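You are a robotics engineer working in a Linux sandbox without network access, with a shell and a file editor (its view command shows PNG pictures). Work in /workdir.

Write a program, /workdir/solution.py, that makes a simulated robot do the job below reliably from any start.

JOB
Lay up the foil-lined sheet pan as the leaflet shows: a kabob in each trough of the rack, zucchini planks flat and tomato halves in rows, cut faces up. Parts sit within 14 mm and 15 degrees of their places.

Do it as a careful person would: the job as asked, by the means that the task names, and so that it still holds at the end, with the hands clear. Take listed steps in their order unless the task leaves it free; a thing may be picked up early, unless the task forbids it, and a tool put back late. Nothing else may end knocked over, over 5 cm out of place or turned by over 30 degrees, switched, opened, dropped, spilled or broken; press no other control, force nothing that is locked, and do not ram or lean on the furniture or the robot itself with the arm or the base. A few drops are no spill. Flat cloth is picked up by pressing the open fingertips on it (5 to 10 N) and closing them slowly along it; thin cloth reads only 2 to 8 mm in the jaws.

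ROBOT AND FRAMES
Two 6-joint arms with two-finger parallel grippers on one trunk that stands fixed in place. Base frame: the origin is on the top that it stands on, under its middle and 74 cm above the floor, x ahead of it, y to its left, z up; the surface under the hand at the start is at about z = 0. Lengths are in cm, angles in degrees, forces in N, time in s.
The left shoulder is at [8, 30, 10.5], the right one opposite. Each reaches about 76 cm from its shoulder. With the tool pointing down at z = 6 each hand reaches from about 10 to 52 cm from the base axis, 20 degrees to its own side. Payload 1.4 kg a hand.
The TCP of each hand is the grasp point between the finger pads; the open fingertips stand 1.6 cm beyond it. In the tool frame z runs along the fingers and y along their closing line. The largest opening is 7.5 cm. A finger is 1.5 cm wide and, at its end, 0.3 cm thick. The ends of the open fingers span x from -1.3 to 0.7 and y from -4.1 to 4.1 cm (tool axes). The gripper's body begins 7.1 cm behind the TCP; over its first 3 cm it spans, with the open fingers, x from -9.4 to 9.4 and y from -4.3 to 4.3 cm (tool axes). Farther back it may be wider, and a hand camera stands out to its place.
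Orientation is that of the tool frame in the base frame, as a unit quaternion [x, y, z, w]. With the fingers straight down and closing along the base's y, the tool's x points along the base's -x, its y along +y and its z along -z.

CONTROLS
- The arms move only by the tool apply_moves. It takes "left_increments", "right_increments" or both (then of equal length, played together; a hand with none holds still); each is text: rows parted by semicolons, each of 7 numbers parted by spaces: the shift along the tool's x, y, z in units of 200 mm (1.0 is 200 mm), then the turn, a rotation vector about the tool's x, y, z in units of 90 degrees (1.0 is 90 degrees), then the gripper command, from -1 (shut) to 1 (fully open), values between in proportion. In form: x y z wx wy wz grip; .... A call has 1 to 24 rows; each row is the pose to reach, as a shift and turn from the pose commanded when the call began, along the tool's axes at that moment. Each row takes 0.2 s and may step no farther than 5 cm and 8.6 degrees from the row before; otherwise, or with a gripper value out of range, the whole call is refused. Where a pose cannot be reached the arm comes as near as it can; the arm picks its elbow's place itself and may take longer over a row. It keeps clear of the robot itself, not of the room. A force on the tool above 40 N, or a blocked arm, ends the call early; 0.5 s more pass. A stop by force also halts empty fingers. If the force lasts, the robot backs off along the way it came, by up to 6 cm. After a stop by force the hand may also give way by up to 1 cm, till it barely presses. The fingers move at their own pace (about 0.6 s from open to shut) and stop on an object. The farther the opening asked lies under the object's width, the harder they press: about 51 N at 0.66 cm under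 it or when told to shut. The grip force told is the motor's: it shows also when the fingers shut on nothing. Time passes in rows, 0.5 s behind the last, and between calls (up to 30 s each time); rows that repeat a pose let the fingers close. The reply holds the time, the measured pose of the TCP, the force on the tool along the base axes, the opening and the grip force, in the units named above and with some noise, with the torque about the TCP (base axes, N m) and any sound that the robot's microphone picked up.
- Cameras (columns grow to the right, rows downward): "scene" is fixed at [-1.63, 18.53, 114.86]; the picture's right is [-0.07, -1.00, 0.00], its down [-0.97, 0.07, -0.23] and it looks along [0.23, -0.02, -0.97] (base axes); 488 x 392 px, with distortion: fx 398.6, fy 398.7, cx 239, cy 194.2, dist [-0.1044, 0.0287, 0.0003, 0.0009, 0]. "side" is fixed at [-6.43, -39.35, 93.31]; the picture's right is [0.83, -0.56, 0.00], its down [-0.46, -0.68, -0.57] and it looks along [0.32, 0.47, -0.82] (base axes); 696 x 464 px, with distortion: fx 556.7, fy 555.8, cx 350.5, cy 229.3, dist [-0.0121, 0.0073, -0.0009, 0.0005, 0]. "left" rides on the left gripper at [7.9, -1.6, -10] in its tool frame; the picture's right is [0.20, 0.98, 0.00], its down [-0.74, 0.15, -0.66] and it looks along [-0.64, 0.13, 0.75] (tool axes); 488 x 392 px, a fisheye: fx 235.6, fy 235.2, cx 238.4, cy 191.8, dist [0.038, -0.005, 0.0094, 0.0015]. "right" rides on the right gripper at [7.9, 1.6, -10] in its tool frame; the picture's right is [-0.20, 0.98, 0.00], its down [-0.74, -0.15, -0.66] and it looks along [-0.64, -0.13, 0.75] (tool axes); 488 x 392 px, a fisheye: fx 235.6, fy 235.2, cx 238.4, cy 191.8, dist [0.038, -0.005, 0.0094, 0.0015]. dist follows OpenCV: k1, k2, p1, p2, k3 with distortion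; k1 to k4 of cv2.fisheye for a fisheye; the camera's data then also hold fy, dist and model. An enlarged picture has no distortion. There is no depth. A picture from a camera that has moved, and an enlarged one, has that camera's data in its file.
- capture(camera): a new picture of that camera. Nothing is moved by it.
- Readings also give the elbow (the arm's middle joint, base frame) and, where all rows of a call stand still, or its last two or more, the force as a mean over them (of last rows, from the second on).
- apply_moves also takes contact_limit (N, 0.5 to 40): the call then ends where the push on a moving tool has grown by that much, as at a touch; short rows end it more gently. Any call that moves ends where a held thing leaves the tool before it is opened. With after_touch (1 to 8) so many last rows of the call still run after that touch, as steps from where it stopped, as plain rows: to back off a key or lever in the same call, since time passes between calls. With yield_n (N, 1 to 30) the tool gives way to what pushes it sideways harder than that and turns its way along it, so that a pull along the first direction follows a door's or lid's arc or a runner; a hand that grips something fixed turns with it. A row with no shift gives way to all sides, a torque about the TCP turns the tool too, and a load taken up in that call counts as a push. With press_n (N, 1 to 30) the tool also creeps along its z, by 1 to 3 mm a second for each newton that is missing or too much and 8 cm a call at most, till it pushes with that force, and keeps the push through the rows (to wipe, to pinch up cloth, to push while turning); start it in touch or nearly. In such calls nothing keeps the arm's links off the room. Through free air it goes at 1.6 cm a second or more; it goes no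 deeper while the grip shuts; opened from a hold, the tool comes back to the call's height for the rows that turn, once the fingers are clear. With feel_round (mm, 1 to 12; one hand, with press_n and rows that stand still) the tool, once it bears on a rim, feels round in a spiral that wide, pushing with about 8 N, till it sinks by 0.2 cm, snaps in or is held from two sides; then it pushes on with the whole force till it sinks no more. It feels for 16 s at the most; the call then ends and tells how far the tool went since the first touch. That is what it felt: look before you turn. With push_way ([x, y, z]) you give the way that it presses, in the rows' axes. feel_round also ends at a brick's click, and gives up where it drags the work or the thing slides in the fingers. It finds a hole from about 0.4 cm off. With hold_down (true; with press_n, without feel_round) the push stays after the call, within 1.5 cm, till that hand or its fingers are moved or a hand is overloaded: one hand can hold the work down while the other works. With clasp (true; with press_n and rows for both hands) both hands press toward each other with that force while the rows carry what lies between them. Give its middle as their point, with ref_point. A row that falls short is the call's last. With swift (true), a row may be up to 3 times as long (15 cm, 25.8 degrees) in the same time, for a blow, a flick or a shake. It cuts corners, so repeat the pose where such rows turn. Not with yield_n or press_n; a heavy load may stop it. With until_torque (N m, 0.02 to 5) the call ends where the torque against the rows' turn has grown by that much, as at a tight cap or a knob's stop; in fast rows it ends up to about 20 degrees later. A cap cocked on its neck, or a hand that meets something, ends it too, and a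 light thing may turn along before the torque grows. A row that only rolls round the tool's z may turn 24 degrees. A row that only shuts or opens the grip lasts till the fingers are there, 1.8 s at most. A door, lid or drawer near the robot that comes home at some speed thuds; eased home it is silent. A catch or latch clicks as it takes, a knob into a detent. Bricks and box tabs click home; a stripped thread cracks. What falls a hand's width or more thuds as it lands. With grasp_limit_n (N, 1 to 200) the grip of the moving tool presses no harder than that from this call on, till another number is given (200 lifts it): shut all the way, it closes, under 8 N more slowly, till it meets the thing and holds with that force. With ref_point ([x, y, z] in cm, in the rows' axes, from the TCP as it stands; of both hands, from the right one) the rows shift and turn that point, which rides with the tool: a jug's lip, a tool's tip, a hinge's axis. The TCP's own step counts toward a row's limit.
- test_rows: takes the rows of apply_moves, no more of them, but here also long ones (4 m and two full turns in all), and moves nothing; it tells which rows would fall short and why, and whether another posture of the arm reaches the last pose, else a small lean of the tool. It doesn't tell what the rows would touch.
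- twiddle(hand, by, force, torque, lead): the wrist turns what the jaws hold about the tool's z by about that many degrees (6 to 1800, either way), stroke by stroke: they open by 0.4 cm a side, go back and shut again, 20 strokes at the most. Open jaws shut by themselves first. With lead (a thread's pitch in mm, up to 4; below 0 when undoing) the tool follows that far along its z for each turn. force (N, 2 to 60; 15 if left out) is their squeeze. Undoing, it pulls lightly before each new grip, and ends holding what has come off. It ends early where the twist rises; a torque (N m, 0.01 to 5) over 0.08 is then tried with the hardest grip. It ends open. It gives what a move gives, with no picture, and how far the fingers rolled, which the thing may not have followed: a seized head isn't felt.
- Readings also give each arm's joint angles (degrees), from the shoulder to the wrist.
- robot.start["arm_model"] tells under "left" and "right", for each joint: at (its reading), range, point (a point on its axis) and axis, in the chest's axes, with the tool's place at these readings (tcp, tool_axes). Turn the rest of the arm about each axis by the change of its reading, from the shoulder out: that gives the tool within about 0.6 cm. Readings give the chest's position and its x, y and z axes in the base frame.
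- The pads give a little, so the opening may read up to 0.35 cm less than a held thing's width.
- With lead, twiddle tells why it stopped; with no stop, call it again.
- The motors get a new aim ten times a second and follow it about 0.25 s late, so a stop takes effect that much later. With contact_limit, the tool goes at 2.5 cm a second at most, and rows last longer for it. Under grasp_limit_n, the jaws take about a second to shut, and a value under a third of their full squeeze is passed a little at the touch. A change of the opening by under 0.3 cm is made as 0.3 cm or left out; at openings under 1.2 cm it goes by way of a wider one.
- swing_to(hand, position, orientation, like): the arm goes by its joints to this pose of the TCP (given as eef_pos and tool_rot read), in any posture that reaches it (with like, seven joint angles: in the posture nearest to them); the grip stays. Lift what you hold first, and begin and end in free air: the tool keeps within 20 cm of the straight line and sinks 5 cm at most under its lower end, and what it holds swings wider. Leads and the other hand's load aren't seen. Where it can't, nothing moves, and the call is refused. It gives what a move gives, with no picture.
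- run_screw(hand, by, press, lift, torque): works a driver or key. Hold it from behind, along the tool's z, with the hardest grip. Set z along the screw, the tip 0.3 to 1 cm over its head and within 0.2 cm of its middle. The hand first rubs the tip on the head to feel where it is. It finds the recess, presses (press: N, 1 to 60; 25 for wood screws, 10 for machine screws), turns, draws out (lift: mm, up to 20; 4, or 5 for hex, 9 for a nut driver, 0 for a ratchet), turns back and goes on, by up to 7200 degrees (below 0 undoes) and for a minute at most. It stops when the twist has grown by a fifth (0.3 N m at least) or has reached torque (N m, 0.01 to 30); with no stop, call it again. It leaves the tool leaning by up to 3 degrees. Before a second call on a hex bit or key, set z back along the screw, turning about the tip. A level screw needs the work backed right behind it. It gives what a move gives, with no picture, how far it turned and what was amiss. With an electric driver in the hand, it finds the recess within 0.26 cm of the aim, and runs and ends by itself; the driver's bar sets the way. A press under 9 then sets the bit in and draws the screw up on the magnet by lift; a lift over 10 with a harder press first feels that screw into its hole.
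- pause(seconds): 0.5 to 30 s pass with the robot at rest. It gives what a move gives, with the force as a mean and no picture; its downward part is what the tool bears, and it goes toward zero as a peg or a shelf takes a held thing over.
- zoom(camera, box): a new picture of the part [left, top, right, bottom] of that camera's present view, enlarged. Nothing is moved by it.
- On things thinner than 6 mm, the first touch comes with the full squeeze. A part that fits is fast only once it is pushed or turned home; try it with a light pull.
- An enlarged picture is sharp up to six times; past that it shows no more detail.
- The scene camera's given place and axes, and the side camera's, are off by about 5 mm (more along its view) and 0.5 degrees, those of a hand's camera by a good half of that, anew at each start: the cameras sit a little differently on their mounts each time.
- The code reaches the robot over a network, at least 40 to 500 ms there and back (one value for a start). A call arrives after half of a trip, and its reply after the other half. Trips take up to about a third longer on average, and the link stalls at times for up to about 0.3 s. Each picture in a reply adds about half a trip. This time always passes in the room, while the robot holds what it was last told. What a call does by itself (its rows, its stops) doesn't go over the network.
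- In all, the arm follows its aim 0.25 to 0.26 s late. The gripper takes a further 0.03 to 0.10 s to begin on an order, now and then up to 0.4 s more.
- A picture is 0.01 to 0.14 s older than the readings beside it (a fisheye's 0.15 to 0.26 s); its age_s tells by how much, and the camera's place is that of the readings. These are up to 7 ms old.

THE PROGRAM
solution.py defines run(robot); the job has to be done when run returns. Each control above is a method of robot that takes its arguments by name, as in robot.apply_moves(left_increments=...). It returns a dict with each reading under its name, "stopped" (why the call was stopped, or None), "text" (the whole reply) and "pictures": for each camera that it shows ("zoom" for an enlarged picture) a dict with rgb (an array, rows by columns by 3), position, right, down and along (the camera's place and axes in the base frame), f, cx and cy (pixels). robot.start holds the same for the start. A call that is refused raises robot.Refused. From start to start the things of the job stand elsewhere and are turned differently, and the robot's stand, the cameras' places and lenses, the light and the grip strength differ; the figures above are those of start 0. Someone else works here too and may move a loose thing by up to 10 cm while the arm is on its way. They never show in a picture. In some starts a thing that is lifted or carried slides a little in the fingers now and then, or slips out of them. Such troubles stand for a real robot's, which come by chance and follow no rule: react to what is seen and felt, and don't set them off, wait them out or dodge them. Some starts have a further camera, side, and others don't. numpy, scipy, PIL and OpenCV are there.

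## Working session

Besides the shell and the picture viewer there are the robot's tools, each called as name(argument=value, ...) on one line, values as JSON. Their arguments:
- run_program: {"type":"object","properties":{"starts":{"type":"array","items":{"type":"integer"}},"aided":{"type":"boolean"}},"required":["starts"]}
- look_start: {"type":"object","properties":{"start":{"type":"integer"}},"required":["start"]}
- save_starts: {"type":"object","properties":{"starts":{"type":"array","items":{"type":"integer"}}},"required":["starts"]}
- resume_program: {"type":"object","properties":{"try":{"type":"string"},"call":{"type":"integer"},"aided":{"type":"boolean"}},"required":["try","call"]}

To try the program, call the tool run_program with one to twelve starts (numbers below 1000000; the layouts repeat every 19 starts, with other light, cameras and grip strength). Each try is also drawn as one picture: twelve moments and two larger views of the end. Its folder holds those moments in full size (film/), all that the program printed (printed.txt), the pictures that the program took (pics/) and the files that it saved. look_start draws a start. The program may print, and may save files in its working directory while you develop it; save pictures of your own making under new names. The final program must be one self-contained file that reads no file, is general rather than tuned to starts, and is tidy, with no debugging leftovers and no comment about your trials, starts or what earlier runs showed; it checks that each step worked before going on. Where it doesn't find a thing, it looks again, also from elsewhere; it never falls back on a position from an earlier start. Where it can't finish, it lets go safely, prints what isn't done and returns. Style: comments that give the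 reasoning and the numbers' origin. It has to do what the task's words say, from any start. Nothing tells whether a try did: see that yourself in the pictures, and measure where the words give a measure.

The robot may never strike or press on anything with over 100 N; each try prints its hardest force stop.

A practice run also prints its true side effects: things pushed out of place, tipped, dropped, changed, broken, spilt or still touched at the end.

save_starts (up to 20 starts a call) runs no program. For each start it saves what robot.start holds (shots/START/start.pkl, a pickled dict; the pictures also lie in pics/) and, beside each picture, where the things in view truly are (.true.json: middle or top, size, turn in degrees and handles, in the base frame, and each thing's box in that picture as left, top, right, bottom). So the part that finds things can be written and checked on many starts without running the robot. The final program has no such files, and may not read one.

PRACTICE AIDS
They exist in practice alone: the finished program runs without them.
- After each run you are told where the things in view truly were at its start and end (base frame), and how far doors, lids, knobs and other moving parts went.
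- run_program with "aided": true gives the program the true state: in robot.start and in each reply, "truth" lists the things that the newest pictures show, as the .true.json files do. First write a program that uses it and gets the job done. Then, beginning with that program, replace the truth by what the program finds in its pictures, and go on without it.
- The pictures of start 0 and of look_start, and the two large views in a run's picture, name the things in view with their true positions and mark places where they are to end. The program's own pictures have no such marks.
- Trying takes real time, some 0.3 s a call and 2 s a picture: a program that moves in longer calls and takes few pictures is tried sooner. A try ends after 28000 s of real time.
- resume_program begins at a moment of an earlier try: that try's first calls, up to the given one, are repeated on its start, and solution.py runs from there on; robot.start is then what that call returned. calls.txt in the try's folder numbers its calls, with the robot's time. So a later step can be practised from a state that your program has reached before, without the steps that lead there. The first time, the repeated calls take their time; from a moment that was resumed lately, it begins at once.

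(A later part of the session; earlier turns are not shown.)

```bash
cd /workdir && cat src/p0*.py src/p1*.py src/p2*.py
```

```text
"""Lay up the sheet pan as its leaflet shows: rack, kabobs, zucchini planks, tomato halves.

The work goes in rounds. With both arms parked, the scene camera tells where everything lies; the
first part of the leaflet's order that is not yet in its place is then moved by one hand. A part
that was shifted by someone, slipped or landed badly is simply met again in the next round.

The arms' readings are off by millimetres and degrees, so each hand finds its true pose by fitting
the outlines of the surveyed things to its own picture, and learns its error as it goes.

Lengths are in cm. Angles are in degrees, except in rotation vectors (radians). All places are in
the base frame as the scene camera sees it.
"""
import collections
import contextlib
import copy
import functools
import itertools

import cv2
import numpy as np
from scipy.spatial.transform import Rotation

# ---------------------------------------------------------------- geometry

UP = np.array([0., 0., 1.])


def turn(vector):
    return Rotation.from_rotvec(np.array(vector, float)).as_matrix()


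def turn_vector(R):
    return Rotation.from_matrix(R).as_rotvec()


def about(axis, degrees):
    """Rotation about base axis 0, 1 or 2."""
    c, s = np.cos(np.radians(degrees)), np.sin(np.radians(degrees))
    i, j = (axis + 1) % 3, (axis + 2) % 3
    R = np.eye(3)
    R[i, i], R[i, j], R[j, i], R[j, j] = c, -s, s, c
    return R


def wrap(degrees, period=360):
    return (degrees + period / 2) % period - period / 2


def heading(vector):
    return np.degrees(np.arctan2(vector[1], vector[0]))


def norm(vectors):
    return np.linalg.norm(vectors, axis=-1)


def grid(*axes):
    return np.array(list(itertools.product(*axes)), float)


def ramp(value, low, high):
    return np.clip((value - low) / (high - low), 0, 1)


# ---------------------------------------------------------------- the things

def ring(radius, z):
    a = np.radians(np.arange(0, 360, 15))
    return np.c_[radius * np.cos(a), radius * np.sin(a), np.full(len(a), z)]


def rounded(a, b, radius, z):
    return np.array([[sx * (a - radius + radius * np.cos(t)), sy * (b - radius + radius * np.sin(t)), z]
                     for sx in (1, -1) for sy in (1, -1) for t in np.radians([0, 30, 60, 90])])


# Convex hulls about each thing's middle, as measured in close pictures. x runs along a kabob or a
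# plank, and across the short side of the pan and the platters.
HULL = {
    'tomato': np.vstack([ring(r, 1.15 - d) for d, r in ((0, 2.4), (.7, 2.35), (1.4, 2.), (2., 1.5), (2.3, 1.))]),
    'plank': np.array([[x + .12 * y * s * k, y * s * k, .9 - d] for s in (1, -1)
                       for d, k in ((0, 1), (.6, .97), (1.2, .83), (1.8, .55))
                       for x, y in ((-4.43, 1.75), (0, 1.83), (4.43, 1.75))]),
    'kabob': np.vstack([ring(r, s * x)[:, ::-1] for s in (1, -1)
                        for x, r in ((0, 1.55), (3, 1.5), (4.1, 1.25), (4.8, .8), (5.2, .15))]),
    'rack': grid((-6.2, 6.2), (-9.4, 9.4), (-1.3, 1.3)),
    'platter': np.vstack([rounded(11.5, 14.5, 1.8, .6), rounded(11.5, 14.5, 1.8, .4), rounded(10.7, 13.7, 1.5, -.6)]),
    'pan': np.vstack([rounded(12.3, 17.2, 1.8, 1.), rounded(10.5, 15.3, 1.5, -1.2)]),
    # A folded card, about the middle of its front foot; x points to the wall behind it.
    'leaflet': np.array([[x, y, z] for x, z in ((0, 0), (15.3, 26.5), (19.3, 0)) for y in (-21, 21)]),
}
HALF_HEIGHT = {kind: -points[:, 2].min() for kind, points in HULL.items()}
COLOUR = {'tomato': 'red', 'kabob': 'red', 'plank': 'green', 'rack': 'sharp', 'fingers': 'sharp',
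          'pan': 'foil', 'platter': 'pale', 'leaflet': 'pale'}
FOOD = ('kabob', 'plank', 'tomato')
STEPS = ('rack', *FOOD)         # in the leaflet's order

# The rack is four open half-pipes along its x between two end plates.
ROWS = np.array([7.08, 2.36, -2.36, -7.08])
RIM_HALF, RIM_Z, TROUGH_Z = 1.45, .25, -.35

# The points on which each thing may rest.
UNDERSIDE = {
    'tomato': HULL['tomato'][48:],
    'plank': np.vstack([grid(np.linspace(-4.3, 4.3, 21), (-y, y), [z]) for y, z in ((1, -.9), (1.5, -.3))]),
    'kabob': np.array([[x, 0, np.interp(abs(x), (2.5, 4.1, 4.8), (-1.55, -1.25, -.8))] for x in np.linspace(-4.8, 4.8, 25)]),
    'rack': np.vstack([grid((-6.1, 6.1), np.linspace(-9.4, 9.4, 41), [-1.3]), grid(np.linspace(-5.5, 5.5, 21), ROWS, [-.6])]),
}
# Half sizes, heights of floor and rim, and from how far inside the edge to how far the wall slopes.
TRAYS = {'platter': (11.5, 14.5, .4, 1.2, (.7, 1.6)), 'pan': (12.3, 17.2, .4, 2.4, (1.2, 2.))}

# A finger's two edges as its hand's camera sees them, from the tip up, with the jaws wide open
# (tool axes; averaged over many pictures).
FINGER_EDGES = np.array([[[-.37, 3.75, 1.54], [-1.49, 3.75, .34], [-2.43, 3.75, -.96], [-3.15, 3.75, -2.36]],
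                         [[.53, 4.11, 1.54], [.53, 4.31, .34], [.53, 4.56, -.96], [.53, 5.13, -2.36]]])

# Things that are found by straight edges: the ends of each edge, and the points to look at per edge.
LINES = {
    'rack': (np.array([[[-5.4, y + s * RIM_HALF, RIM_Z], [5.4, y + s * RIM_HALF, RIM_Z]] for y in ROWS for s in (1, -1)]
                      + [[[s * 6.05, -9.4, 1.3], [s * 6.05, 9.4, 1.3]] for s in (1, -1)]), 10),
    'fingers': (np.array([edge[i:i + 2] * [1, s, 1] for edge in FINGER_EDGES for i in range(3) for s in (1, -1)]), 4),
}


class Thing:
    def __init__(self, kind, p, R):
        self.kind, self.p, self.R = kind, np.array(p, float), R

    @property
    def yaw(self):
        return heading(self.R[:, 0])

    def hull(self):
        return HULL[self.kind] @ self.R.T + self.p

    def local(self, points):
        return (points - self.p) @ self.R

    def moved(self, motion, pivot):
        """The thing after a shift (motion[:3]) and a turn (motion[3:]) about the pivot."""
        Q = turn(motion[3:])
        return Thing(self.kind, pivot + motion[:3] + Q @ (self.p - pivot), Q @ self.R)

    def outline(self, eye):
        """Points on the edges that show from the eye, and the edges' directions, anticlockwise."""
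        if self.kind in LINES:
            ends, count = LINES[self.kind]
            a, b = np.split(ends @ self.R.T + self.p, 2, axis=1)
            points = a + (b - a) * (np.arange(count)[:, None] + .5) / count
            along = np.broadcast_to((b - a) / norm(b - a)[..., None], points.shape)
            return points.reshape(-1, 3), along.reshape(-1, 3)
        corners = self.hull()
        if self.kind in FOOD:
            view, step = (self.p - eye) / norm(self.p - eye), .5
        else:
            view, step = -UP, 1.2
        u = np.cross(view, [.31, .72, .62])             # any direction that is not a line of sight
        u /= norm(u)
        rays = corners - eye
        flat = np.c_[rays @ u, rays @ np.cross(u, view)] / np.maximum(rays @ view, .4)[:, None]
        loop = corners[cv2.convexHull(flat.astype(np.float32), returnPoints=False)[:, 0]]
        loop = np.vstack([loop, loop[:1]])
        s = np.r_[0, np.cumsum(norm(np.diff(loop, axis=0)))]
        t = np.arange(step / 2, s[-1], step)
        behind, points, ahead = (np.stack([np.interp((t + d) % s[-1], s, loop[:, i]) for i in range(3)], 1)
                                 for d in (-.15, 0, .15))
        along = (ahead - behind) / norm(ahead - behind)[:, None]
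        if self.kind == 'leaflet':                      # higher up, the pale wall is behind it
            return points[points[:, 2] < 5], along[points[:, 2] < 5]
        return points, along


# ---------------------------------------------------------------- pictures

COUNTER = grid(range(-4, 67, 5), range(-60, 71, 5), [0])       # surely on the counter's top


def sample(image, uv):
    flat = uv.reshape(-1, uv.shape[-2], 2).astype(np.float32)
    return cv2.remap(image, flat[..., 0], flat[..., 1], cv2.INTER_LINEAR, borderValue=0).reshape(uv.shape[:-1])


def colour_maps(rgb, counter):
    """How red, how green and how pale (not wood) each pixel is, from 0 to 1.

    In logarithms of colour ratios, brightness drops out and a colour cast is a mere shift. Wood
    and all grey things lie on one line there, so the pixels that show the counter tell the shift.
    Meat lies 0.28 to one side of that line, tomato more, zucchini 0.26 to the other side; grey
    lies 0.45 along it from wood, and the blue platter 0.6.
    """
    smooth = cv2.GaussianBlur(rgb.astype(np.float32), (0, 0), .7)
    log = np.log(smooth + 8)
    u, v = log[..., 0] - log[..., 1], log[..., 2] - log[..., 1]
    across, along = .8 * u + .6 * v, .8 * v - .6 * u
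    lit = (smooth.max(2) > 40) & (smooth.max(2) < 245) & (np.abs(across) < .18)
    wood = lit & counter & (along < -.33)
    if wood.mean() > .03:
        across, along = across - np.median(across[wood]), along - np.median(along[wood])
    elif lit.any():
        across, along = across - np.median(across[lit]), along + .53    # wood's usual place
    return {'red': ramp(across, .07, .22),
            'green': ramp(-across - .25 * np.maximum(along - .15, 0), .05, .2),
            'pale': ramp(along, .08, .26),
            'across': across, 'along': along,
            'light': np.log(rgb.astype(np.float32).mean(2) + 30)}


def glitter(light):
    """How strongly the brightness changes in every direction at once, from 0 to 1.

    The foil mirrors the room's colours, but its crumpled rim always glitters (0.05 and more),
    while wood, platters and straight edges stay under 0.015.
    """
    dx, dy = cv2.Sobel(light, -1, 1, 0) / 8, cv2.Sobel(light, -1, 0, 1) / 8
    a, b, c = (cv2.GaussianBlur(product, (0, 0), 1.5) for product in (dx * dx, dx * dy, dy * dy))
    least = np.sqrt(np.maximum((a + c) / 2 - np.hypot((a - c) / 2, b), 0))
    return cv2.erode(ramp(least, .015, .05), np.ones((5, 5)))           # takes back the blur's spread


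class View:
    """A picture with its camera: a zoom (no distortion), a fixed camera or a hand's fisheye."""

    def __init__(self, picture):
        self.rgb = picture['rgb']
        self.P = np.array(picture['position'], float)
        u, _, v = np.linalg.svd(np.array([picture['right'], picture['down'], picture['along']], float).T)
        self.R = u @ v
        self.f = np.array([picture['f'], picture.get('fy', picture['f'])])
        self.c = np.array([picture['cx'], picture['cy']])
        self.fisheye = picture.get('model') == 'fisheye'
        self.dist = picture.get('dist')
        self.free = np.ones(self.rgb.shape[:2], np.float32)     # 0 where the hand itself is in the way
        self.maps = colour_maps(self.rgb, self.paint(COUNTER) > 0)
        # From near by, the crinkles are too coarse to glitter everywhere.
        self.maps['foil'] = np.maximum(glitter(self.maps['light']), self.maps['pale'] * self.fisheye)

    def placed(self, P, R):
        view = copy.copy(self)
        view.P, view.R = P, R
        return view

    def project(self, points):
        q = (points - self.P) @ self.R
        k = self.dist
        if self.fisheye:
            r = norm(q[..., :2]) + 1e-9
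            t = np.minimum(np.arctan2(r, q[..., 2]), 1.5)       # far outside the picture anyway
            m = q[..., :2] * (t * np.polyval([*k[3::-1], 1], t * t) / r)[..., None]
        else:
            m = q[..., :2] / np.maximum(q[..., 2:], 1e-3)
            if k is not None:                           # the tangential terms are under 0.2 px
                m = m * np.polyval([k[4], k[1], k[0], 1], np.minimum((m * m).sum(-1), 1))[..., None]
        return m * self.f + self.c

    def margin(self, uv):
        """How many pixels inside the frame."""
        return np.minimum(uv, np.array(self.free.shape[::-1]) - 1 - uv).min(-1)

    def paint(self, points):
        """Mask of the convex hull of the points."""
        mask = np.zeros(self.free.shape, np.uint8)
        cv2.fillConvexPoly(mask, cv2.convexHull(np.round(self.project(points)).clip(-9e3, 9e3).astype(np.int32)), 1)
        return mask

    def masked(self, points):
        """The view without what the points' convex hull covers, and 3 pixels round it."""
        view = copy.copy(self)
        view.free = self.free * (1 - cv2.dilate(self.paint(points), np.ones((7, 7), np.uint8)))
        return view

    def edges(self, colour, points, along, reach):
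        """Looks across each outline point for its edge, about `reach` pixels to either side.

        Returns the outward normals, the edges' offsets in pixels, a belief from 0 to 1 in each,
        and which points can be seen at all.
        """
        uv = self.project(points)
        tangent = self.project(points + .05 * along) - uv
        tangent /= norm(tangent)[:, None] + 1e-9
        normal = np.c_[-tangent[:, 1], tangent[:, 0]]
        half, k = int(2.5 * reach) + 2, max(2, int(reach / 2))
        line = uv[:, None] + (np.arange(-half - k, half + k) + .5)[:, None] * normal[:, None]
        hidden = sample(self.free, line) < .99
        if colour == 'sharp':
            # Bare metal has no colour of its own: take any sudden change of brightness that
            # keeps on along the line, which the foil's crinkles do not.
            light = np.mean([sample(self.maps['light'], line + d * tangent[:, None]) for d in range(-6, 7, 2)], 0)
            change = np.abs(np.diff(light, axis=1))
            change = cv2.GaussianBlur(change, (3, 1), .8) - cv2.blur(change, (9, 1))
            step = ramp(change[:, k - 1:1 - k], 0, .06)
        else:
            total = np.cumsum(np.pad(sample(self.maps[colour], line), ((0, 0), (1, 0))), 1)
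            step = np.maximum(2 * total[:, k:-k] - total[:, :-2 * k] - total[:, 2 * k:], 0) / k
        blocked = np.cumsum(np.pad(hidden, ((0, 0), (1, 0))), 1)
        strength = (step * (blocked[:, 2 * k:] == blocked[:, :-2 * k])) ** 3
        offsets = np.arange(-half, half + 1)
        rated = strength * np.exp(-.5 * (offsets / reach) ** 2)
        peak = strength * (np.abs(offsets - offsets[rated.argmax(1)][:, None]) <= k)
        offset = (peak * offsets).sum(1) / (peak.sum(1) + 1e-9)
        best = rated.max(1)
        return normal, offset, best / (best + .03), ~hidden[:, half + k - 2:half + k + 2].any(1)

    def support(self, thing):
        """The share of the thing's visible outline that has an edge, and the share that is visible."""
        points, along = thing.outline(self.P)
        _, offset, belief, seen = self.edges(COLOUR[thing.kind], points, along, 2)
        return (belief * np.exp(-.5 * (offset / 2) ** 2))[seen].sum() / max(seen.sum(), 1), seen.mean()


def fit(view, things, pivot, cov, reaches, start=None):
    """The rigid motion of the things about the pivot that lays their outlines on the picture's edges.

    cov is what is known of the motion beforehand. The search narrows over `reaches` (pixels).
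    Returns the motion, the information that the picture gave on it, and a score for comparing fits.
    """
    motion = np.zeros(6) if start is None else start
    prior = np.linalg.inv(cov)
    for reach in reaches:
        rows, offsets, weights, score = [], [], [], 0
        for thing in things:
            colour = COLOUR[thing.kind]
            points, along = thing.moved(motion, pivot).outline(view.P)
            normal, offset, belief, seen = view.edges(colour, points, along, reach)
            uv = view.project(points)
            slope = np.stack([((view.project(points + .01 * d) - uv) * normal).sum(1) / .01 for d in np.eye(3)], 1)
            # Outlines are known to about 0.1 cm (food, rack) or 0.2 cm (foil, platters), and
            # neighbouring points share their errors, so each counts as a quarter.
            noise = np.hypot(max(1, reach / 2), norm(slope) * (.15 if colour in ('pale', 'foil') else .06))
            rows.append(np.c_[slope, np.cross(points - pivot - motion[:3], slope)] / noise[:, None])
            offsets.append(offset / noise)
            weights.append(belief * seen / 4)
            score += ((belief * np.exp(-.5 * (offset / noise / 1.3) ** 2) - .3) * seen).sum()
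        J, offsets, weights = np.vstack(rows), np.concatenate(offsets), np.concatenate(weights)
        step = np.zeros(6)
        for _ in range(4):                              # reweighting lets false edges drop out
            w = weights / (1 + (offsets - J @ step) ** 2)
            information = J.T @ (J * w[:, None])
            step = np.linalg.solve(information + prior, J.T @ (w * offsets) - prior @ motion)
        motion = motion + step
    return motion, information, score - motion @ prior @ motion


def spread(shift, degrees):
    """Covariance of a motion from its standard deviations."""
    return np.diag(np.r_[np.ones(3) * shift, np.radians(np.ones(3) * degrees)] ** 2)


def best_fit(view, things, pivot, cov, tries):
    """fit, begun from several guesses so that a neighbouring edge does not catch it."""
    guesses = np.random.default_rng(0).multivariate_normal(np.zeros(6), cov * .7, tries)
    guesses[0] = 0
    wide = np.sqrt(cov[:3, :3].trace() / 3) * view.f[0] / norm(pivot - view.P)
    reaches = np.geomspace(np.clip(1.3 * wide, 4, 14), 2.5, 5)
    rough = max((fit(view, things, pivot, cov, reaches, guess) for guess in guesses), key=lambda result: result[2])
    return fit(view, things, pivot, cov, (2, 2, 1.5), rough[0])
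```

```bash
cd /workdir && cat src/p3*.py src/p4*.py
```

```text
# ---------------------------------------------------------------- finding things

class Chart:
    """A raster over the counter as far as the arms reach; rows run along x, columns along y."""
    LOW, HIGH = np.array([-16., -76.]), np.array([80., 88.])

    def __init__(self, cell, low=LOW, high=HIGH):
        self.cell, self.low = cell, np.array(low, float)
        self.shape = tuple(np.ceil((np.array(high) - self.low) / cell).astype(int))

    def place(self, index):
        return self.low + np.array(index) * self.cell

    def index(self, points):
        return np.clip(np.round((points[..., :2] - self.low) / self.cell).astype(int), 0, np.array(self.shape) - 1)

    def points(self, z):
        return np.dstack([self.place(np.indices(self.shape).transpose(1, 2, 0)), np.full(self.shape, z)])

    def paint(self, points):
        mask = np.zeros(self.shape, np.uint8)
        corners = np.round((points[:, 1::-1] - self.low[::-1]) / self.cell * 8).astype(np.int32)
        cv2.fillConvexPoly(mask, cv2.convexHull(corners), 1, shift=3)
        return mask > 0

    def disc(self, radius):
        n = int(radius / self.cell + .5)
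        return cv2.getStructuringElement(cv2.MORPH_ELLIPSE, (2 * n + 1, 2 * n + 1))

    def mosaic(self, views, names, z):
        """The views' maps laid on the plane at height z, each cell from the view it is deepest in,
        and which cells are seen at all."""
        points, depth = self.points(z), np.zeros(self.shape)
        out = {name: np.zeros(self.shape, np.float32) for name in names}
        for view in views:
            uv = view.project(points)
            margin = view.margin(uv) * (sample(view.free, uv) > .99)
            take = margin > depth
            depth[take] = margin[take]
            for name in names:
                out[name][take] = sample(view.maps[name], uv)[take]
        return out, depth > 0

    def match(self, image, pattern, radius, yaws):
        """Best score and yaw per cell for a pattern (x, y -> weights) that is turned through the yaws."""
        n = int(radius / self.cell)
        x, y = np.mgrid[-n:n + 1, -n:n + 1] * self.cell
        best, best_yaw = np.full(self.shape, -9, np.float32), np.zeros(self.shape)
        for yaw in yaws:
            c, s = np.cos(np.radians(yaw)), np.sin(np.radians(yaw))
            score = cv2.filter2D(image, -1, pattern(c * x + s * y, c * y - s * x).astype(np.float32),
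                                 borderType=cv2.BORDER_CONSTANT)
            best_yaw[score > best] = yaw
            best = np.maximum(best, score)
        return best, best_yaw

    def peaks(self, score, yaws, least, apart, most):
        score = score.copy()
        for _ in range(most):
            i = np.unravel_index(score.argmax(), self.shape)
            if score[i] < least:
                return
            yield self.place(i), yaws[i]
            cv2.circle(score, (int(i[1]), int(i[0])), int(apart / self.cell), -9, -1)


def box_pattern(a, b, radius, inner, outer, weight=1.):
    """A rounded box: the mean over a band inside its edge, less that over a band outside."""
    def pattern(x, y):
        x, y = np.abs(x) - a + radius, np.abs(y) - b + radius
        d = np.hypot(np.maximum(x, 0), np.maximum(y, 0)) + np.minimum(np.maximum(x, y), 0) - radius
        inside, outside = (d > inner[0]) & (d < inner[1]), (d > outer[0]) & (d < outer[1])
        return inside / inside.sum() - weight * outside / outside.sum()
    return pattern


def leaflet_pattern(x, y):
    """The foot of the card: pale above its front edge, wood before it and beside its corners."""
    inside = (x > .3) & (x < 2) & (np.abs(y) < 20.5)
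    before = (x < -.3) & (x > -2) & (np.abs(y) < 20.5)
    beside = (x > -.3) & (x < 2) & (np.abs(y) > 21.8) & (np.abs(y) < 25)
    return inside / inside.sum() - .7 * before / before.sum() - .3 * beside / beside.sum()


def clearest(views, thing):
    """The view that holds the thing deepest inside its frame."""
    return max(views, key=lambda view: np.sort(view.margin(view.project(thing.hull())))[len(HULL[thing.kind]) // 8])


def settle(views, thing, shift=.6, degrees=5):
    """The thing, slid and turned on its support to suit the picture, and its outline's support."""
    view = clearest(views, thing)
    cov = spread([shift, shift, .01], [.01, .01, degrees])
    thing = thing.moved(fit(view, [thing], thing.p, cov, (5, 4, 3, 2, 1.5))[0], thing.p)
    support, seen = view.support(thing)
    return thing, support * min(1, seen / .6)


def find_fixtures(views):
    """The pan by its glittering rim; the platters and the leaflet as large pale shapes on the wood."""
    chart = Chart(.5)
    maps = chart.mosaic(views, ['pale', 'foil'], 1.5)[0]
    found = []
    for kind, pattern, radius, yaws, count in (
            ('pan', box_pattern(12.3, 17.2, 1.8, (-1.6, -.2), (.4, 1.8)), 24, range(-44, 45, 3), 1),
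            ('platter', box_pattern(11.5, 14.5, 1.8, (-1.8, -.3), (.3, 1.8)), 21, range(0, 180, 3), 2),
            ('leaflet', leaflet_pattern, 26, range(-20, 21, 2), 1)):
        score, best_yaw = chart.match(maps[COLOUR[kind]], pattern, radius, yaws)
        for other in found:
            score[norm(chart.points(0)[..., :2] - other.p[:2]) < 13] = 0
            if kind == 'leaflet' and other.kind == 'pan':
                # It stands behind the pan; the foot of the wall behind it looks much the same.
                score[np.abs(chart.points(0)[..., 0] - other.p[0] - 20) > 14] = 0
        for xy, yaw in chart.peaks(score, best_yaw, .35, 18, count):
            found.append(settle(views, Thing(kind, [*xy, HALF_HEIGHT[kind]], about(2, yaw)), .8, 2)[0])
    return found


def floor_at(things, points):
    """Height of what a thing would rest on: the counter, a platter, the pan or their rims."""
    z = np.zeros(points.shape[:-1])
    for thing in things:
        if thing.kind in TRAYS:
            a, b, floor, rim, slope = TRAYS[thing.kind]
            q = np.abs(thing.local(points))
            inside = np.minimum(a - q[..., 0], b - q[..., 1])
            z = np.maximum(z, (inside > 0) * (floor + (rim - floor) * (1 - ramp(inside, *slope))))
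    return z


SLOPES = grid(*[np.linspace(-.4, .4, 41)] * 2)


def rest(things, kind, xy, yaw):
    """A thing of that kind lying there, as low as it can: tilted where an edge holds up one end."""
    thing = Thing(kind, [*xy, 0], about(2, yaw))
    under = UNDERSIDE[kind]
    points = under @ thing.R.T + thing.p
    z = floor_at(things, points)
    for rack in things:
        if rack.kind == 'rack' and kind != 'rack':
            x, y, _ = np.abs(rack.local(points)).T
            top = np.where(np.abs(y[:, None] - ROWS).min(1) < .8, TROUGH_Z, RIM_Z - .1)
            z = np.where((x < 6.3) & (y < 8.7), rack.p[2] + np.where(x > 5.85, 1.3, top), z)
    slopes = SLOPES if np.ptp(z) > .02 else np.zeros((1, 2))
    heights = (z - under[:, 2] - slopes @ under[:, :2].T).max(1)
    best = (heights + .3 * norm(slopes)).argmin()       # in doubt, level
    return Thing(kind, [*xy, heights[best]], thing.R @ turn([slopes[best, 1], -slopes[best, 0], 0]))


def rack_cues(light, red, cell):
    """Maps of the signs that the rack's middle is at a cell, its troughs running down the rows.

    Bright streaks in the troughs are straight edges just like the rims, and stronger. So it also
    counts that the troughs are streaked and smooth (or hold kabobs) and the gaps between them are
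    not, and that the end plates end where they should.
    """
    def cells(length):
        return int(length / cell) | 1

    def slope(image):
        return cv2.Sobel(image, -1, 1, 0, ksize=1) / cell

    def soften(strength, half):
        return strength / (strength + half)

    def mean_at(image, rows, columns, width=0):
        image = cv2.blur(image, (cells(width), 1))
        return np.mean([np.roll(image, (-round(r / cell), -round(c / cell)), (0, 1)) for r in rows for c in columns], 0)

    straight = np.abs(cv2.blur(slope(light), (1, cells(10))))
    sharp = cv2.dilate(np.maximum(straight - cv2.blur(straight, (cells(.7), 1)), 0), np.ones((1, cells(.25))))
    across = slope(light.T).T
    rough = cv2.blur(soften(np.abs(cv2.GaussianBlur(across, (0, 0), .1 / cell)), .2) * (1 - red), (1, cells(9)))
    plates = soften(cv2.dilate(np.abs(cv2.blur(across, (cells(2.2), 1))), np.ones((cells(.4), 1))), .4)
    streaks = np.maximum(soften(straight, .4), cv2.blur(red, (1, cells(9))))
    gaps = (-9.4, -4.72, 0, 4.72, 9.4)
    return np.array([mean_at(soften(sharp, .2), [0], np.r_[ROWS - RIM_HALF, ROWS + RIM_HALF]),
                     mean_at(streaks, [0], ROWS, 2.8), mean_at(streaks, [0], gaps, 1.1),
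                     mean_at(rough, [0], ROWS, 2.5), mean_at(rough, [0], gaps, 1.3),
                     mean_at(plates, (-6.05, 6.05), (-8.2, -4.7, 0, 4.7, 8.2)),
                     mean_at(plates, (-6.05, 6.05), (-10.9, 10.9))])


RACK_WEIGHTS = np.array([1, 1, -1, -2, 1.5, 1, -.5], np.float32)


def find_rack(views, fixtures, chart, yaws, expected=None):
    """The rack within the chart, and how well it matches. In doubt it is where it is expected."""
    maps = chart.mosaic(views, ['light', 'red'], 2.2)[0]
    size = int(np.hypot(*chart.shape))
    found = []
    for yaw in yaws:
        M = cv2.getRotationMatrix2D((chart.shape[1] / 2, chart.shape[0] / 2), -yaw, 1)
        M[:, 2] += (size - np.array(chart.shape[::-1])) / 2
        turned = [cv2.warpAffine(image, M, (size, size), borderMode=cv2.BORDER_REPLICATE) for image in maps.values()]
        score = np.tensordot(RACK_WEIGHTS, rack_cues(*turned, chart.cell), 1)
        if expected is not None:
            at = M @ [*chart.index(expected.p)[::-1], 1]
            score += cv2.circle(np.zeros_like(score), (int(at[0]), int(at[1])), int(.7 / chart.cell), .25, -1)
        _, best, _, at = cv2.minMaxLoc(score)
        found.append((best, chart.place((cv2.invertAffineTransform(M) @ [*at, 1])[::-1]), yaw))
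    best, xy, yaw = max(found, key=lambda item: item[0])
    return settle(views, rest(fixtures, 'rack', xy, yaw), .15, 1)[0], best


def find_food(views, fixtures):
    """Every kabob, plank and tomato in sight, and the points that the red-checked towel covers."""
    chart = Chart(.25)
    for card in fixtures:
        if card.kind == 'leaflet':                      # it hides things, and its drawings have the food's colours
            views = [view.masked(card.hull()) for view in views]
    maps, seen = chart.mosaic(views, ['red', 'green'], 2.)
    candidates = []
    for kind, pattern, yaws in (
            ('tomato', box_pattern(2.4, 2.4, 2.4, (-9, -.4), (.5, 1.1), .7), [0]),
            ('kabob', box_pattern(5.2, 1.55, 1.55, (-9, -.3), (.4, 1.), .7), range(0, 180, 10)),
            ('plank', box_pattern(4.5, 1.85, .3, (-9, -.3), (.3, .9), .7), range(0, 180, 10))):
        image = maps[COLOUR[kind]]
        score, best_yaw = chart.match(image, pattern, 7, yaws)
        for xy, yaw in chart.peaks(score, best_yaw, .3, 3.2, 14):
            thing, support = settle(views, rest(fixtures, kind, xy, yaw))
            area = chart.paint(thing.p + (thing.hull() - thing.p) * .85)
            fill = image[area].sum() / max(seen[area].sum(), .4 * area.sum(), 1)
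            candidates.append((support * fill, rest(fixtures, kind, thing.p[:2], thing.yaw)))
    food, taken = [], np.zeros(chart.shape, bool)
    for quality, thing in sorted(candidates, key=lambda item: -item[0]):
        area = chart.paint(thing.hull())
        # Food rates 0.6 to 0.9, the towel's red checks 0.25 at most.
        if quality > .36 and taken[area].mean() < .4:
            thing.q = quality                                                                  #D
            food.append(thing)
            taken |= area
    beside = cv2.dilate(taken.astype(np.uint8), chart.disc(2.5)) > 0
    for pan in fixtures:
        if pan.kind == 'pan':                           # the foil mirrors what lies on it
            beside |= chart.paint(pan.hull())
    red = cv2.morphologyEx(((maps['red'] > .6) & ~beside).astype(np.uint8), cv2.MORPH_OPEN, chart.disc(.5))
    count, labels, stats, _ = cv2.connectedComponentsWithStats(cv2.morphologyEx(red, cv2.MORPH_CLOSE, chart.disc(2)))
    large = [i for i in range(1, count) if stats[i, cv2.CC_STAT_AREA] * chart.cell ** 2 > 60]
    return food, chart.points(0)[np.isin(labels, large) & ~beside]

# ---------------------------------------------------------------- the arms

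# Measures of an arm, from robot.start["arm_model"]: the foot's axis, the links from the shoulder
# out, the TCP's offset from the roll axis, and the elbow's reading when the arm is straight.
FOOT_AXIS = {'left': np.array([6., 30., 10.5]), 'right': np.array([6., -30., 10.5])}
SHOULDER, UPPER, FORE, WRIST, HAND, TCP_OFFSET, STRAIGHT = 2., 26.4, 25.22, 7.39, 16.65, 4.39, 13.77
DOWN = np.diag([-1., 1., -1.])
OPEN, TIP = 7.5, 1.6


def tool_axes(yaw, tilt=0, lean=0):
    """The tool pointing down, its camera behind it as seen along yaw. Tilt swings the fingers
    forward, lean swings them to the side."""
    return about(2, yaw) @ about(0, lean) @ about(1, -tilt) @ DOWN


def tool_angles(R):
    yaw, lean, tilt = Rotation.from_matrix(R @ DOWN).as_euler('ZXY', degrees=True)
    return yaw, -tilt, lean


def posture(side, p, R):
    """For a tool pose: the six joint angles, and a point on each joint's axis with its direction.

    A pose that is too far away gives the straight arm.
    """
    wrist = p - HAND * R[:, 2] - TCP_OFFSET * R[:, 0]
    x, y, z = wrist - FOOT_AXIS[side]
    azimuth = heading((x, y))
    plane = about(2, azimuth)
    local = plane.T @ R
    pitch = np.arctan2(local[0, 2], local[2, 2]) % (2 * np.pi)
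    r, h = np.hypot(x, y) - SHOULDER - WRIST * np.sin(pitch), z - WRIST * np.cos(pitch)
    bend = np.arccos(np.clip((r * r + h * h - UPPER ** 2 - FORE ** 2) / (2 * UPPER * FORE), -1, 1))
    lift = np.arctan2(r, h) - np.arctan2(FORE * np.sin(bend), UPPER + FORE * np.cos(bend))
    level = np.array([np.cos(pitch), 0, -np.sin(pitch)])
    roll = np.arctan2(level @ local[:, 1], level @ local[:, 0])
    angles = np.degrees([lift, bend, pitch - lift - bend, np.arcsin(np.clip(local[1, 2], -1, 1)), roll])
    a = np.array([np.pi / 2, lift, lift + bend, pitch - np.pi / 2])
    links = np.c_[np.sin(a), np.zeros(4), np.cos(a)] @ plane.T
    points = FOOT_AXIS[side] + np.cumsum(links[:3] * [[SHOULDER], [UPPER], [FORE]], 0)
    return (np.r_[azimuth, angles + [0, STRAIGHT, -STRAIGHT, 0, 0]],
            np.vstack([FOOT_AXIS[side], points, wrist, wrist]),
            np.array([UP, plane[:, 1], plane[:, 1], plane[:, 1], links[3], R[:, 2]]))


# The joints' ranges less about 4 degrees; the elbow also keeps from straightening.
JOINT_LOW, JOINT_HIGH = np.array([-144, -80, 21, -85, -82, -114]), np.array([144, 112, 168, 85, 82, 114])


def error_basis(side, p, R):
    """How the tool's true pose departs from its reading, per unit of each likely cause.

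    The causes: an offset at each joint, a sag at four of them in step with the hand's weight, a
    shift of the camera on its mount, and a shift and turn of the scene camera's frame.
    """
    _, points, axes = posture(side, p, R)
    joints = np.c_[np.cross(axes, p - points), axes]
    weight = (np.cross(p - 12 * R[:, 2] - 4 * R[:, 0] - points, -UP) * axes).sum(1) / 30
    frame = np.c_[np.cross(np.eye(3), p - [35, 0, 0]), np.eye(3)]
    return np.vstack([joints, (joints * weight[:, None])[1:5], np.c_[R.T, np.zeros((3, 3))], np.eye(6)[:3], frame]).T


CAUSE_SIZES = np.r_[np.radians([1, 1, 1, 2, 2, 2, .7, .7, .7, .7]), .3, .3, .3, .8, .8, .3, np.radians([.3, .3, .5])]
UNEXPLAINED = spread(.17, .6)       # what those causes leave over from one posture to the next


def finger_points(opening):
    """Points on both fingers (tool axes). Each level: z, x from and to, thickness."""
    levels = ((1.6, -.2, .7, .33), (.8, -.9, .7, .46), (0, -1.6, .7, .6), (-1.1, -2.4, .7, .85),
              (-2.5, -3.1, .7, 1.4), (-3.9, -3.7, .8, 1.9), (-5.3, -4.8, .9, 2.5))
    return np.array([[x, s * (opening / 2 + y), z] for z, low, high, thick in levels
                     for x in np.linspace(low, high, 4) for y in (0, thick) for s in (1, -1)])


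# The gripper's body, its camera and the wrist's motors (tool axes).
BODY = np.vstack([grid((-9.4, -7, -4.4, -2, .7), (-4.4, -2.2, 0, 2.2, 4.4), (-6.6, -10)),
                  grid((3.5, 6.5, 9.4), (-3.4, 0, 3.4), (-8.3, -12)),
                  grid((-8.4, -4.4, -.4), (-4, 0, 4), (-14, -18))])


class Stopped(Exception):
    """A move ended early: the hand met something, or lost what it held."""


class Hand:
    """One arm. Poses given to it and told by it are true ones, not readings."""

    def __init__(self, robot, side):
        self.robot, self.side = robot, side
        self.grip = 1.
        self.take(robot.start)
        self.information, self.evidence = np.diag(CAUSE_SIZES ** -2), np.zeros(len(CAUSE_SIZES))
        self.causes = np.zeros(len(CAUSE_SIZES))
        self.last_look = self.p, self.R, np.zeros(6)
        self.finger_shifts = []

    def take(self, reply):
        self.p = np.array(reply[self.side + '_eef_pos'], float)
        self.R = Rotation.from_quat(reply[self.side + '_tool_rot']).as_matrix()
        self.width, self.force = reply[self.side + '_grip_width'], reply[self.side + '_gripper_force']
        self.reply = reply                                                                     #D

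    def error(self, p, R):
        """True pose less reading. Near the last look, what that look left unexplained counts too."""
        seen_p, seen_R, rest = self.last_look
        near = np.exp(-(norm(p - seen_p) / 15) ** 2 - ((R - seen_R) ** 2).sum() / .8)
        return error_basis(self.side, p, R) @ self.causes + near * rest

    def finger_shift(self):
        """Where the fingers are from where the camera's given mount would have them."""
        return np.median(self.finger_shifts, 0) if self.finger_shifts else np.zeros(3)

    def pose(self):
        error = self.error(self.p, self.R)
        R = turn(error[3:]) @ self.R
        return self.p + error[:3] + R @ self.finger_shift(), R

    def reading_for(self, p, R, rounds=2):
        p = p - R @ self.finger_shift()
        read_p, read_R = p, R
        for _ in range(rounds):
            error = self.error(read_p, read_R)
            read_p, read_R = p - error[:3], turn(-error[3:]) @ R
        return read_p, read_R

    def strain(self, p, R):
        """A cost for coming near the joints' limits; infinite if the pose is out of reach."""
        angles = posture(self.side, *self.reading_for(p, R, 1))[0]
        room = np.minimum(angles - JOINT_LOW, JOINT_HIGH - angles)
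        return np.inf if room.min() < 0 else (np.maximum(1 - room / [10, 10, 25, 6, 10, 10], 0) ** 2).sum()

    def station(self, azimuth, radius, z, yaw=0):
        """An upright pose by its place round the arm's foot; angles count outwards."""
        sign = 1 if self.side == 'left' else -1
        return (np.r_[FOOT_AXIS[self.side][:2] + radius * about(2, sign * azimuth)[:2, 0], z],
                tool_axes(sign * (azimuth + yaw)))

    def rows(self, readings):
        return '; '.join(' '.join(f'{value:.5f}' for value in
                                  (*((p - self.p) @ self.R / 20), *(turn_vector(self.R.T @ R) / (np.pi / 2)), self.grip))
                         for p, R in readings)

    def send(self, readings, **options):
        try:
            reply = self.robot.apply_moves(**{self.side + '_increments': self.rows(readings)}, **options)
        except self.robot.Refused as refusal:
            raise Stopped(f'a move was refused ({refusal})') from refusal
        self.take(reply)
        if reply['stopped']:
            raise Stopped(str(reply['stopped']).split('): ', 1)[-1].split(';')[0])

    def follow(self, poses, step=3.5, **options):
        """Moves through the poses, `step` cm or 1.8 times as many degrees a row.

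        Rows count from the last command, which the soft arm misses by a little. Counting them
        from the reading instead carries that miss over, so that it cancels.
        """
        goals = [self.reading_for(p, R) for p, R in poses]
        while goals:
            readings, (p, R) = [], (self.p, self.R)
            while goals and len(readings) < 23:
                shift, swing = goals[0][0] - p, turn_vector(R.T @ goals[0][1])
                count = np.ceil(max(norm(shift) / step, np.degrees(norm(swing)) / (1.8 * step), 1e-6))
                p, R = p + shift / count, R @ turn(swing / count)
                readings.append((p, R))
                if count == 1:
                    goals.pop(0)
            self.send(readings + readings[-1:], **options)

    def arrive(self, p, R, within, step=3.5, **options):
        """Moves straight to the pose, and again while the joints' friction leaves it short."""
        for _ in range(3):
            self.follow([(p, R)], step, **options)
            if norm(self.pose()[0] - p) < within:
                break

    def jaws(self, opening, limit=200):
        """Sets the opening and the most force, and waits for the fingers, which at times start late."""
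        self.grip = float(np.clip(2 * opening / OPEN - 1, -1, 1))
        with contextlib.suppress(Stopped):              # a soft thing that gives way may be told as lost
            self.send([(self.p, self.R)], grasp_limit_n=limit)
        if abs(self.width - opening) > .15:
            self.take(self.robot.pause(seconds=.6))

    def holds(self):
        """Whether the jaws press on something; empty, they read under 0.6 N."""
        for _ in range(2):
            if self.force > .9:
                return True
            self.take(self.robot.pause(seconds=.5))
        return self.force > .9

    def picture(self):
        """The hand camera's view in the tool's own frame, with the gripper masked out."""
        view = View(self.robot.capture(camera=self.side)['pictures'][self.side])
        view = view.placed((view.P - self.p) @ self.R, self.R.T @ view.R)
        if self.grip == 1 and len(self.finger_shifts) < 9:
            self.finger_shifts.append(best_fit(view, [Thing('fingers', np.zeros(3), np.eye(3))],
                                               np.zeros(3), spread(.3, .2), 4)[0][:3])
        fingers = finger_points(self.width) + self.finger_shift()
        rows, columns = np.indices(view.free.shape)
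        hidden = (view.paint(fingers[::2]) | view.paint(fingers[1::2])
                  | view.paint(grid((.8, -5), np.linspace(-5, 5, 5), (-5.6, -13)))
                  | (np.hypot(rows - view.c[1], columns - view.c[0]) > 272))       # the lens's dark corners
        view.free = 1 - cv2.dilate(hidden, np.ones((3, 3), np.uint8)).astype(np.float32)
        return view

    def in_room(self, view):
        """A view from picture(), placed where the camera is believed to be."""
        p, R = self.pose()
        return view.placed(p + R @ (view.P - self.finger_shift()), R @ view.R)

    def locate(self, view, things):
        """Corrects the hand's pose by where it sees the things, and learns from the correction."""
        basis = error_basis(self.side, self.p, self.R)
        cov = basis @ np.linalg.solve(self.information, basis.T) + UNEXPLAINED
        self.last_look = self.p, self.R, np.zeros(6)
        expected, p = basis @ self.causes, self.pose()[0]
        view = self.in_room(view)
        near = [thing for thing in things if norm(thing.p - view.P) < 48 and thing.kind != 'leaflet'
                and view.support(thing)[1] > .08]
        if not near:
            return False
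        motion, seen, score = best_fit(view, near, p, cov, 12 if cov[:3, :3].trace() > .5 else 4)
        dbg_locate(self, view, near, motion, p, score, cov)                                    #D
        if score < 4:                                   # about a dozen outline points that agree
            return False
        # Things that seem moved one way mean a hand that is off the other way.
        blur = np.linalg.inv(np.eye(6) + seen @ UNEXPLAINED)
        self.information += basis.T @ blur @ seen @ basis
        self.evidence += basis.T @ blur @ (seen @ expected - (seen + np.linalg.inv(cov)) @ motion)
        self.causes = np.linalg.solve(self.information, self.evidence)
        self.last_look = self.p, self.R, expected - motion - basis @ self.causes
        return True
```

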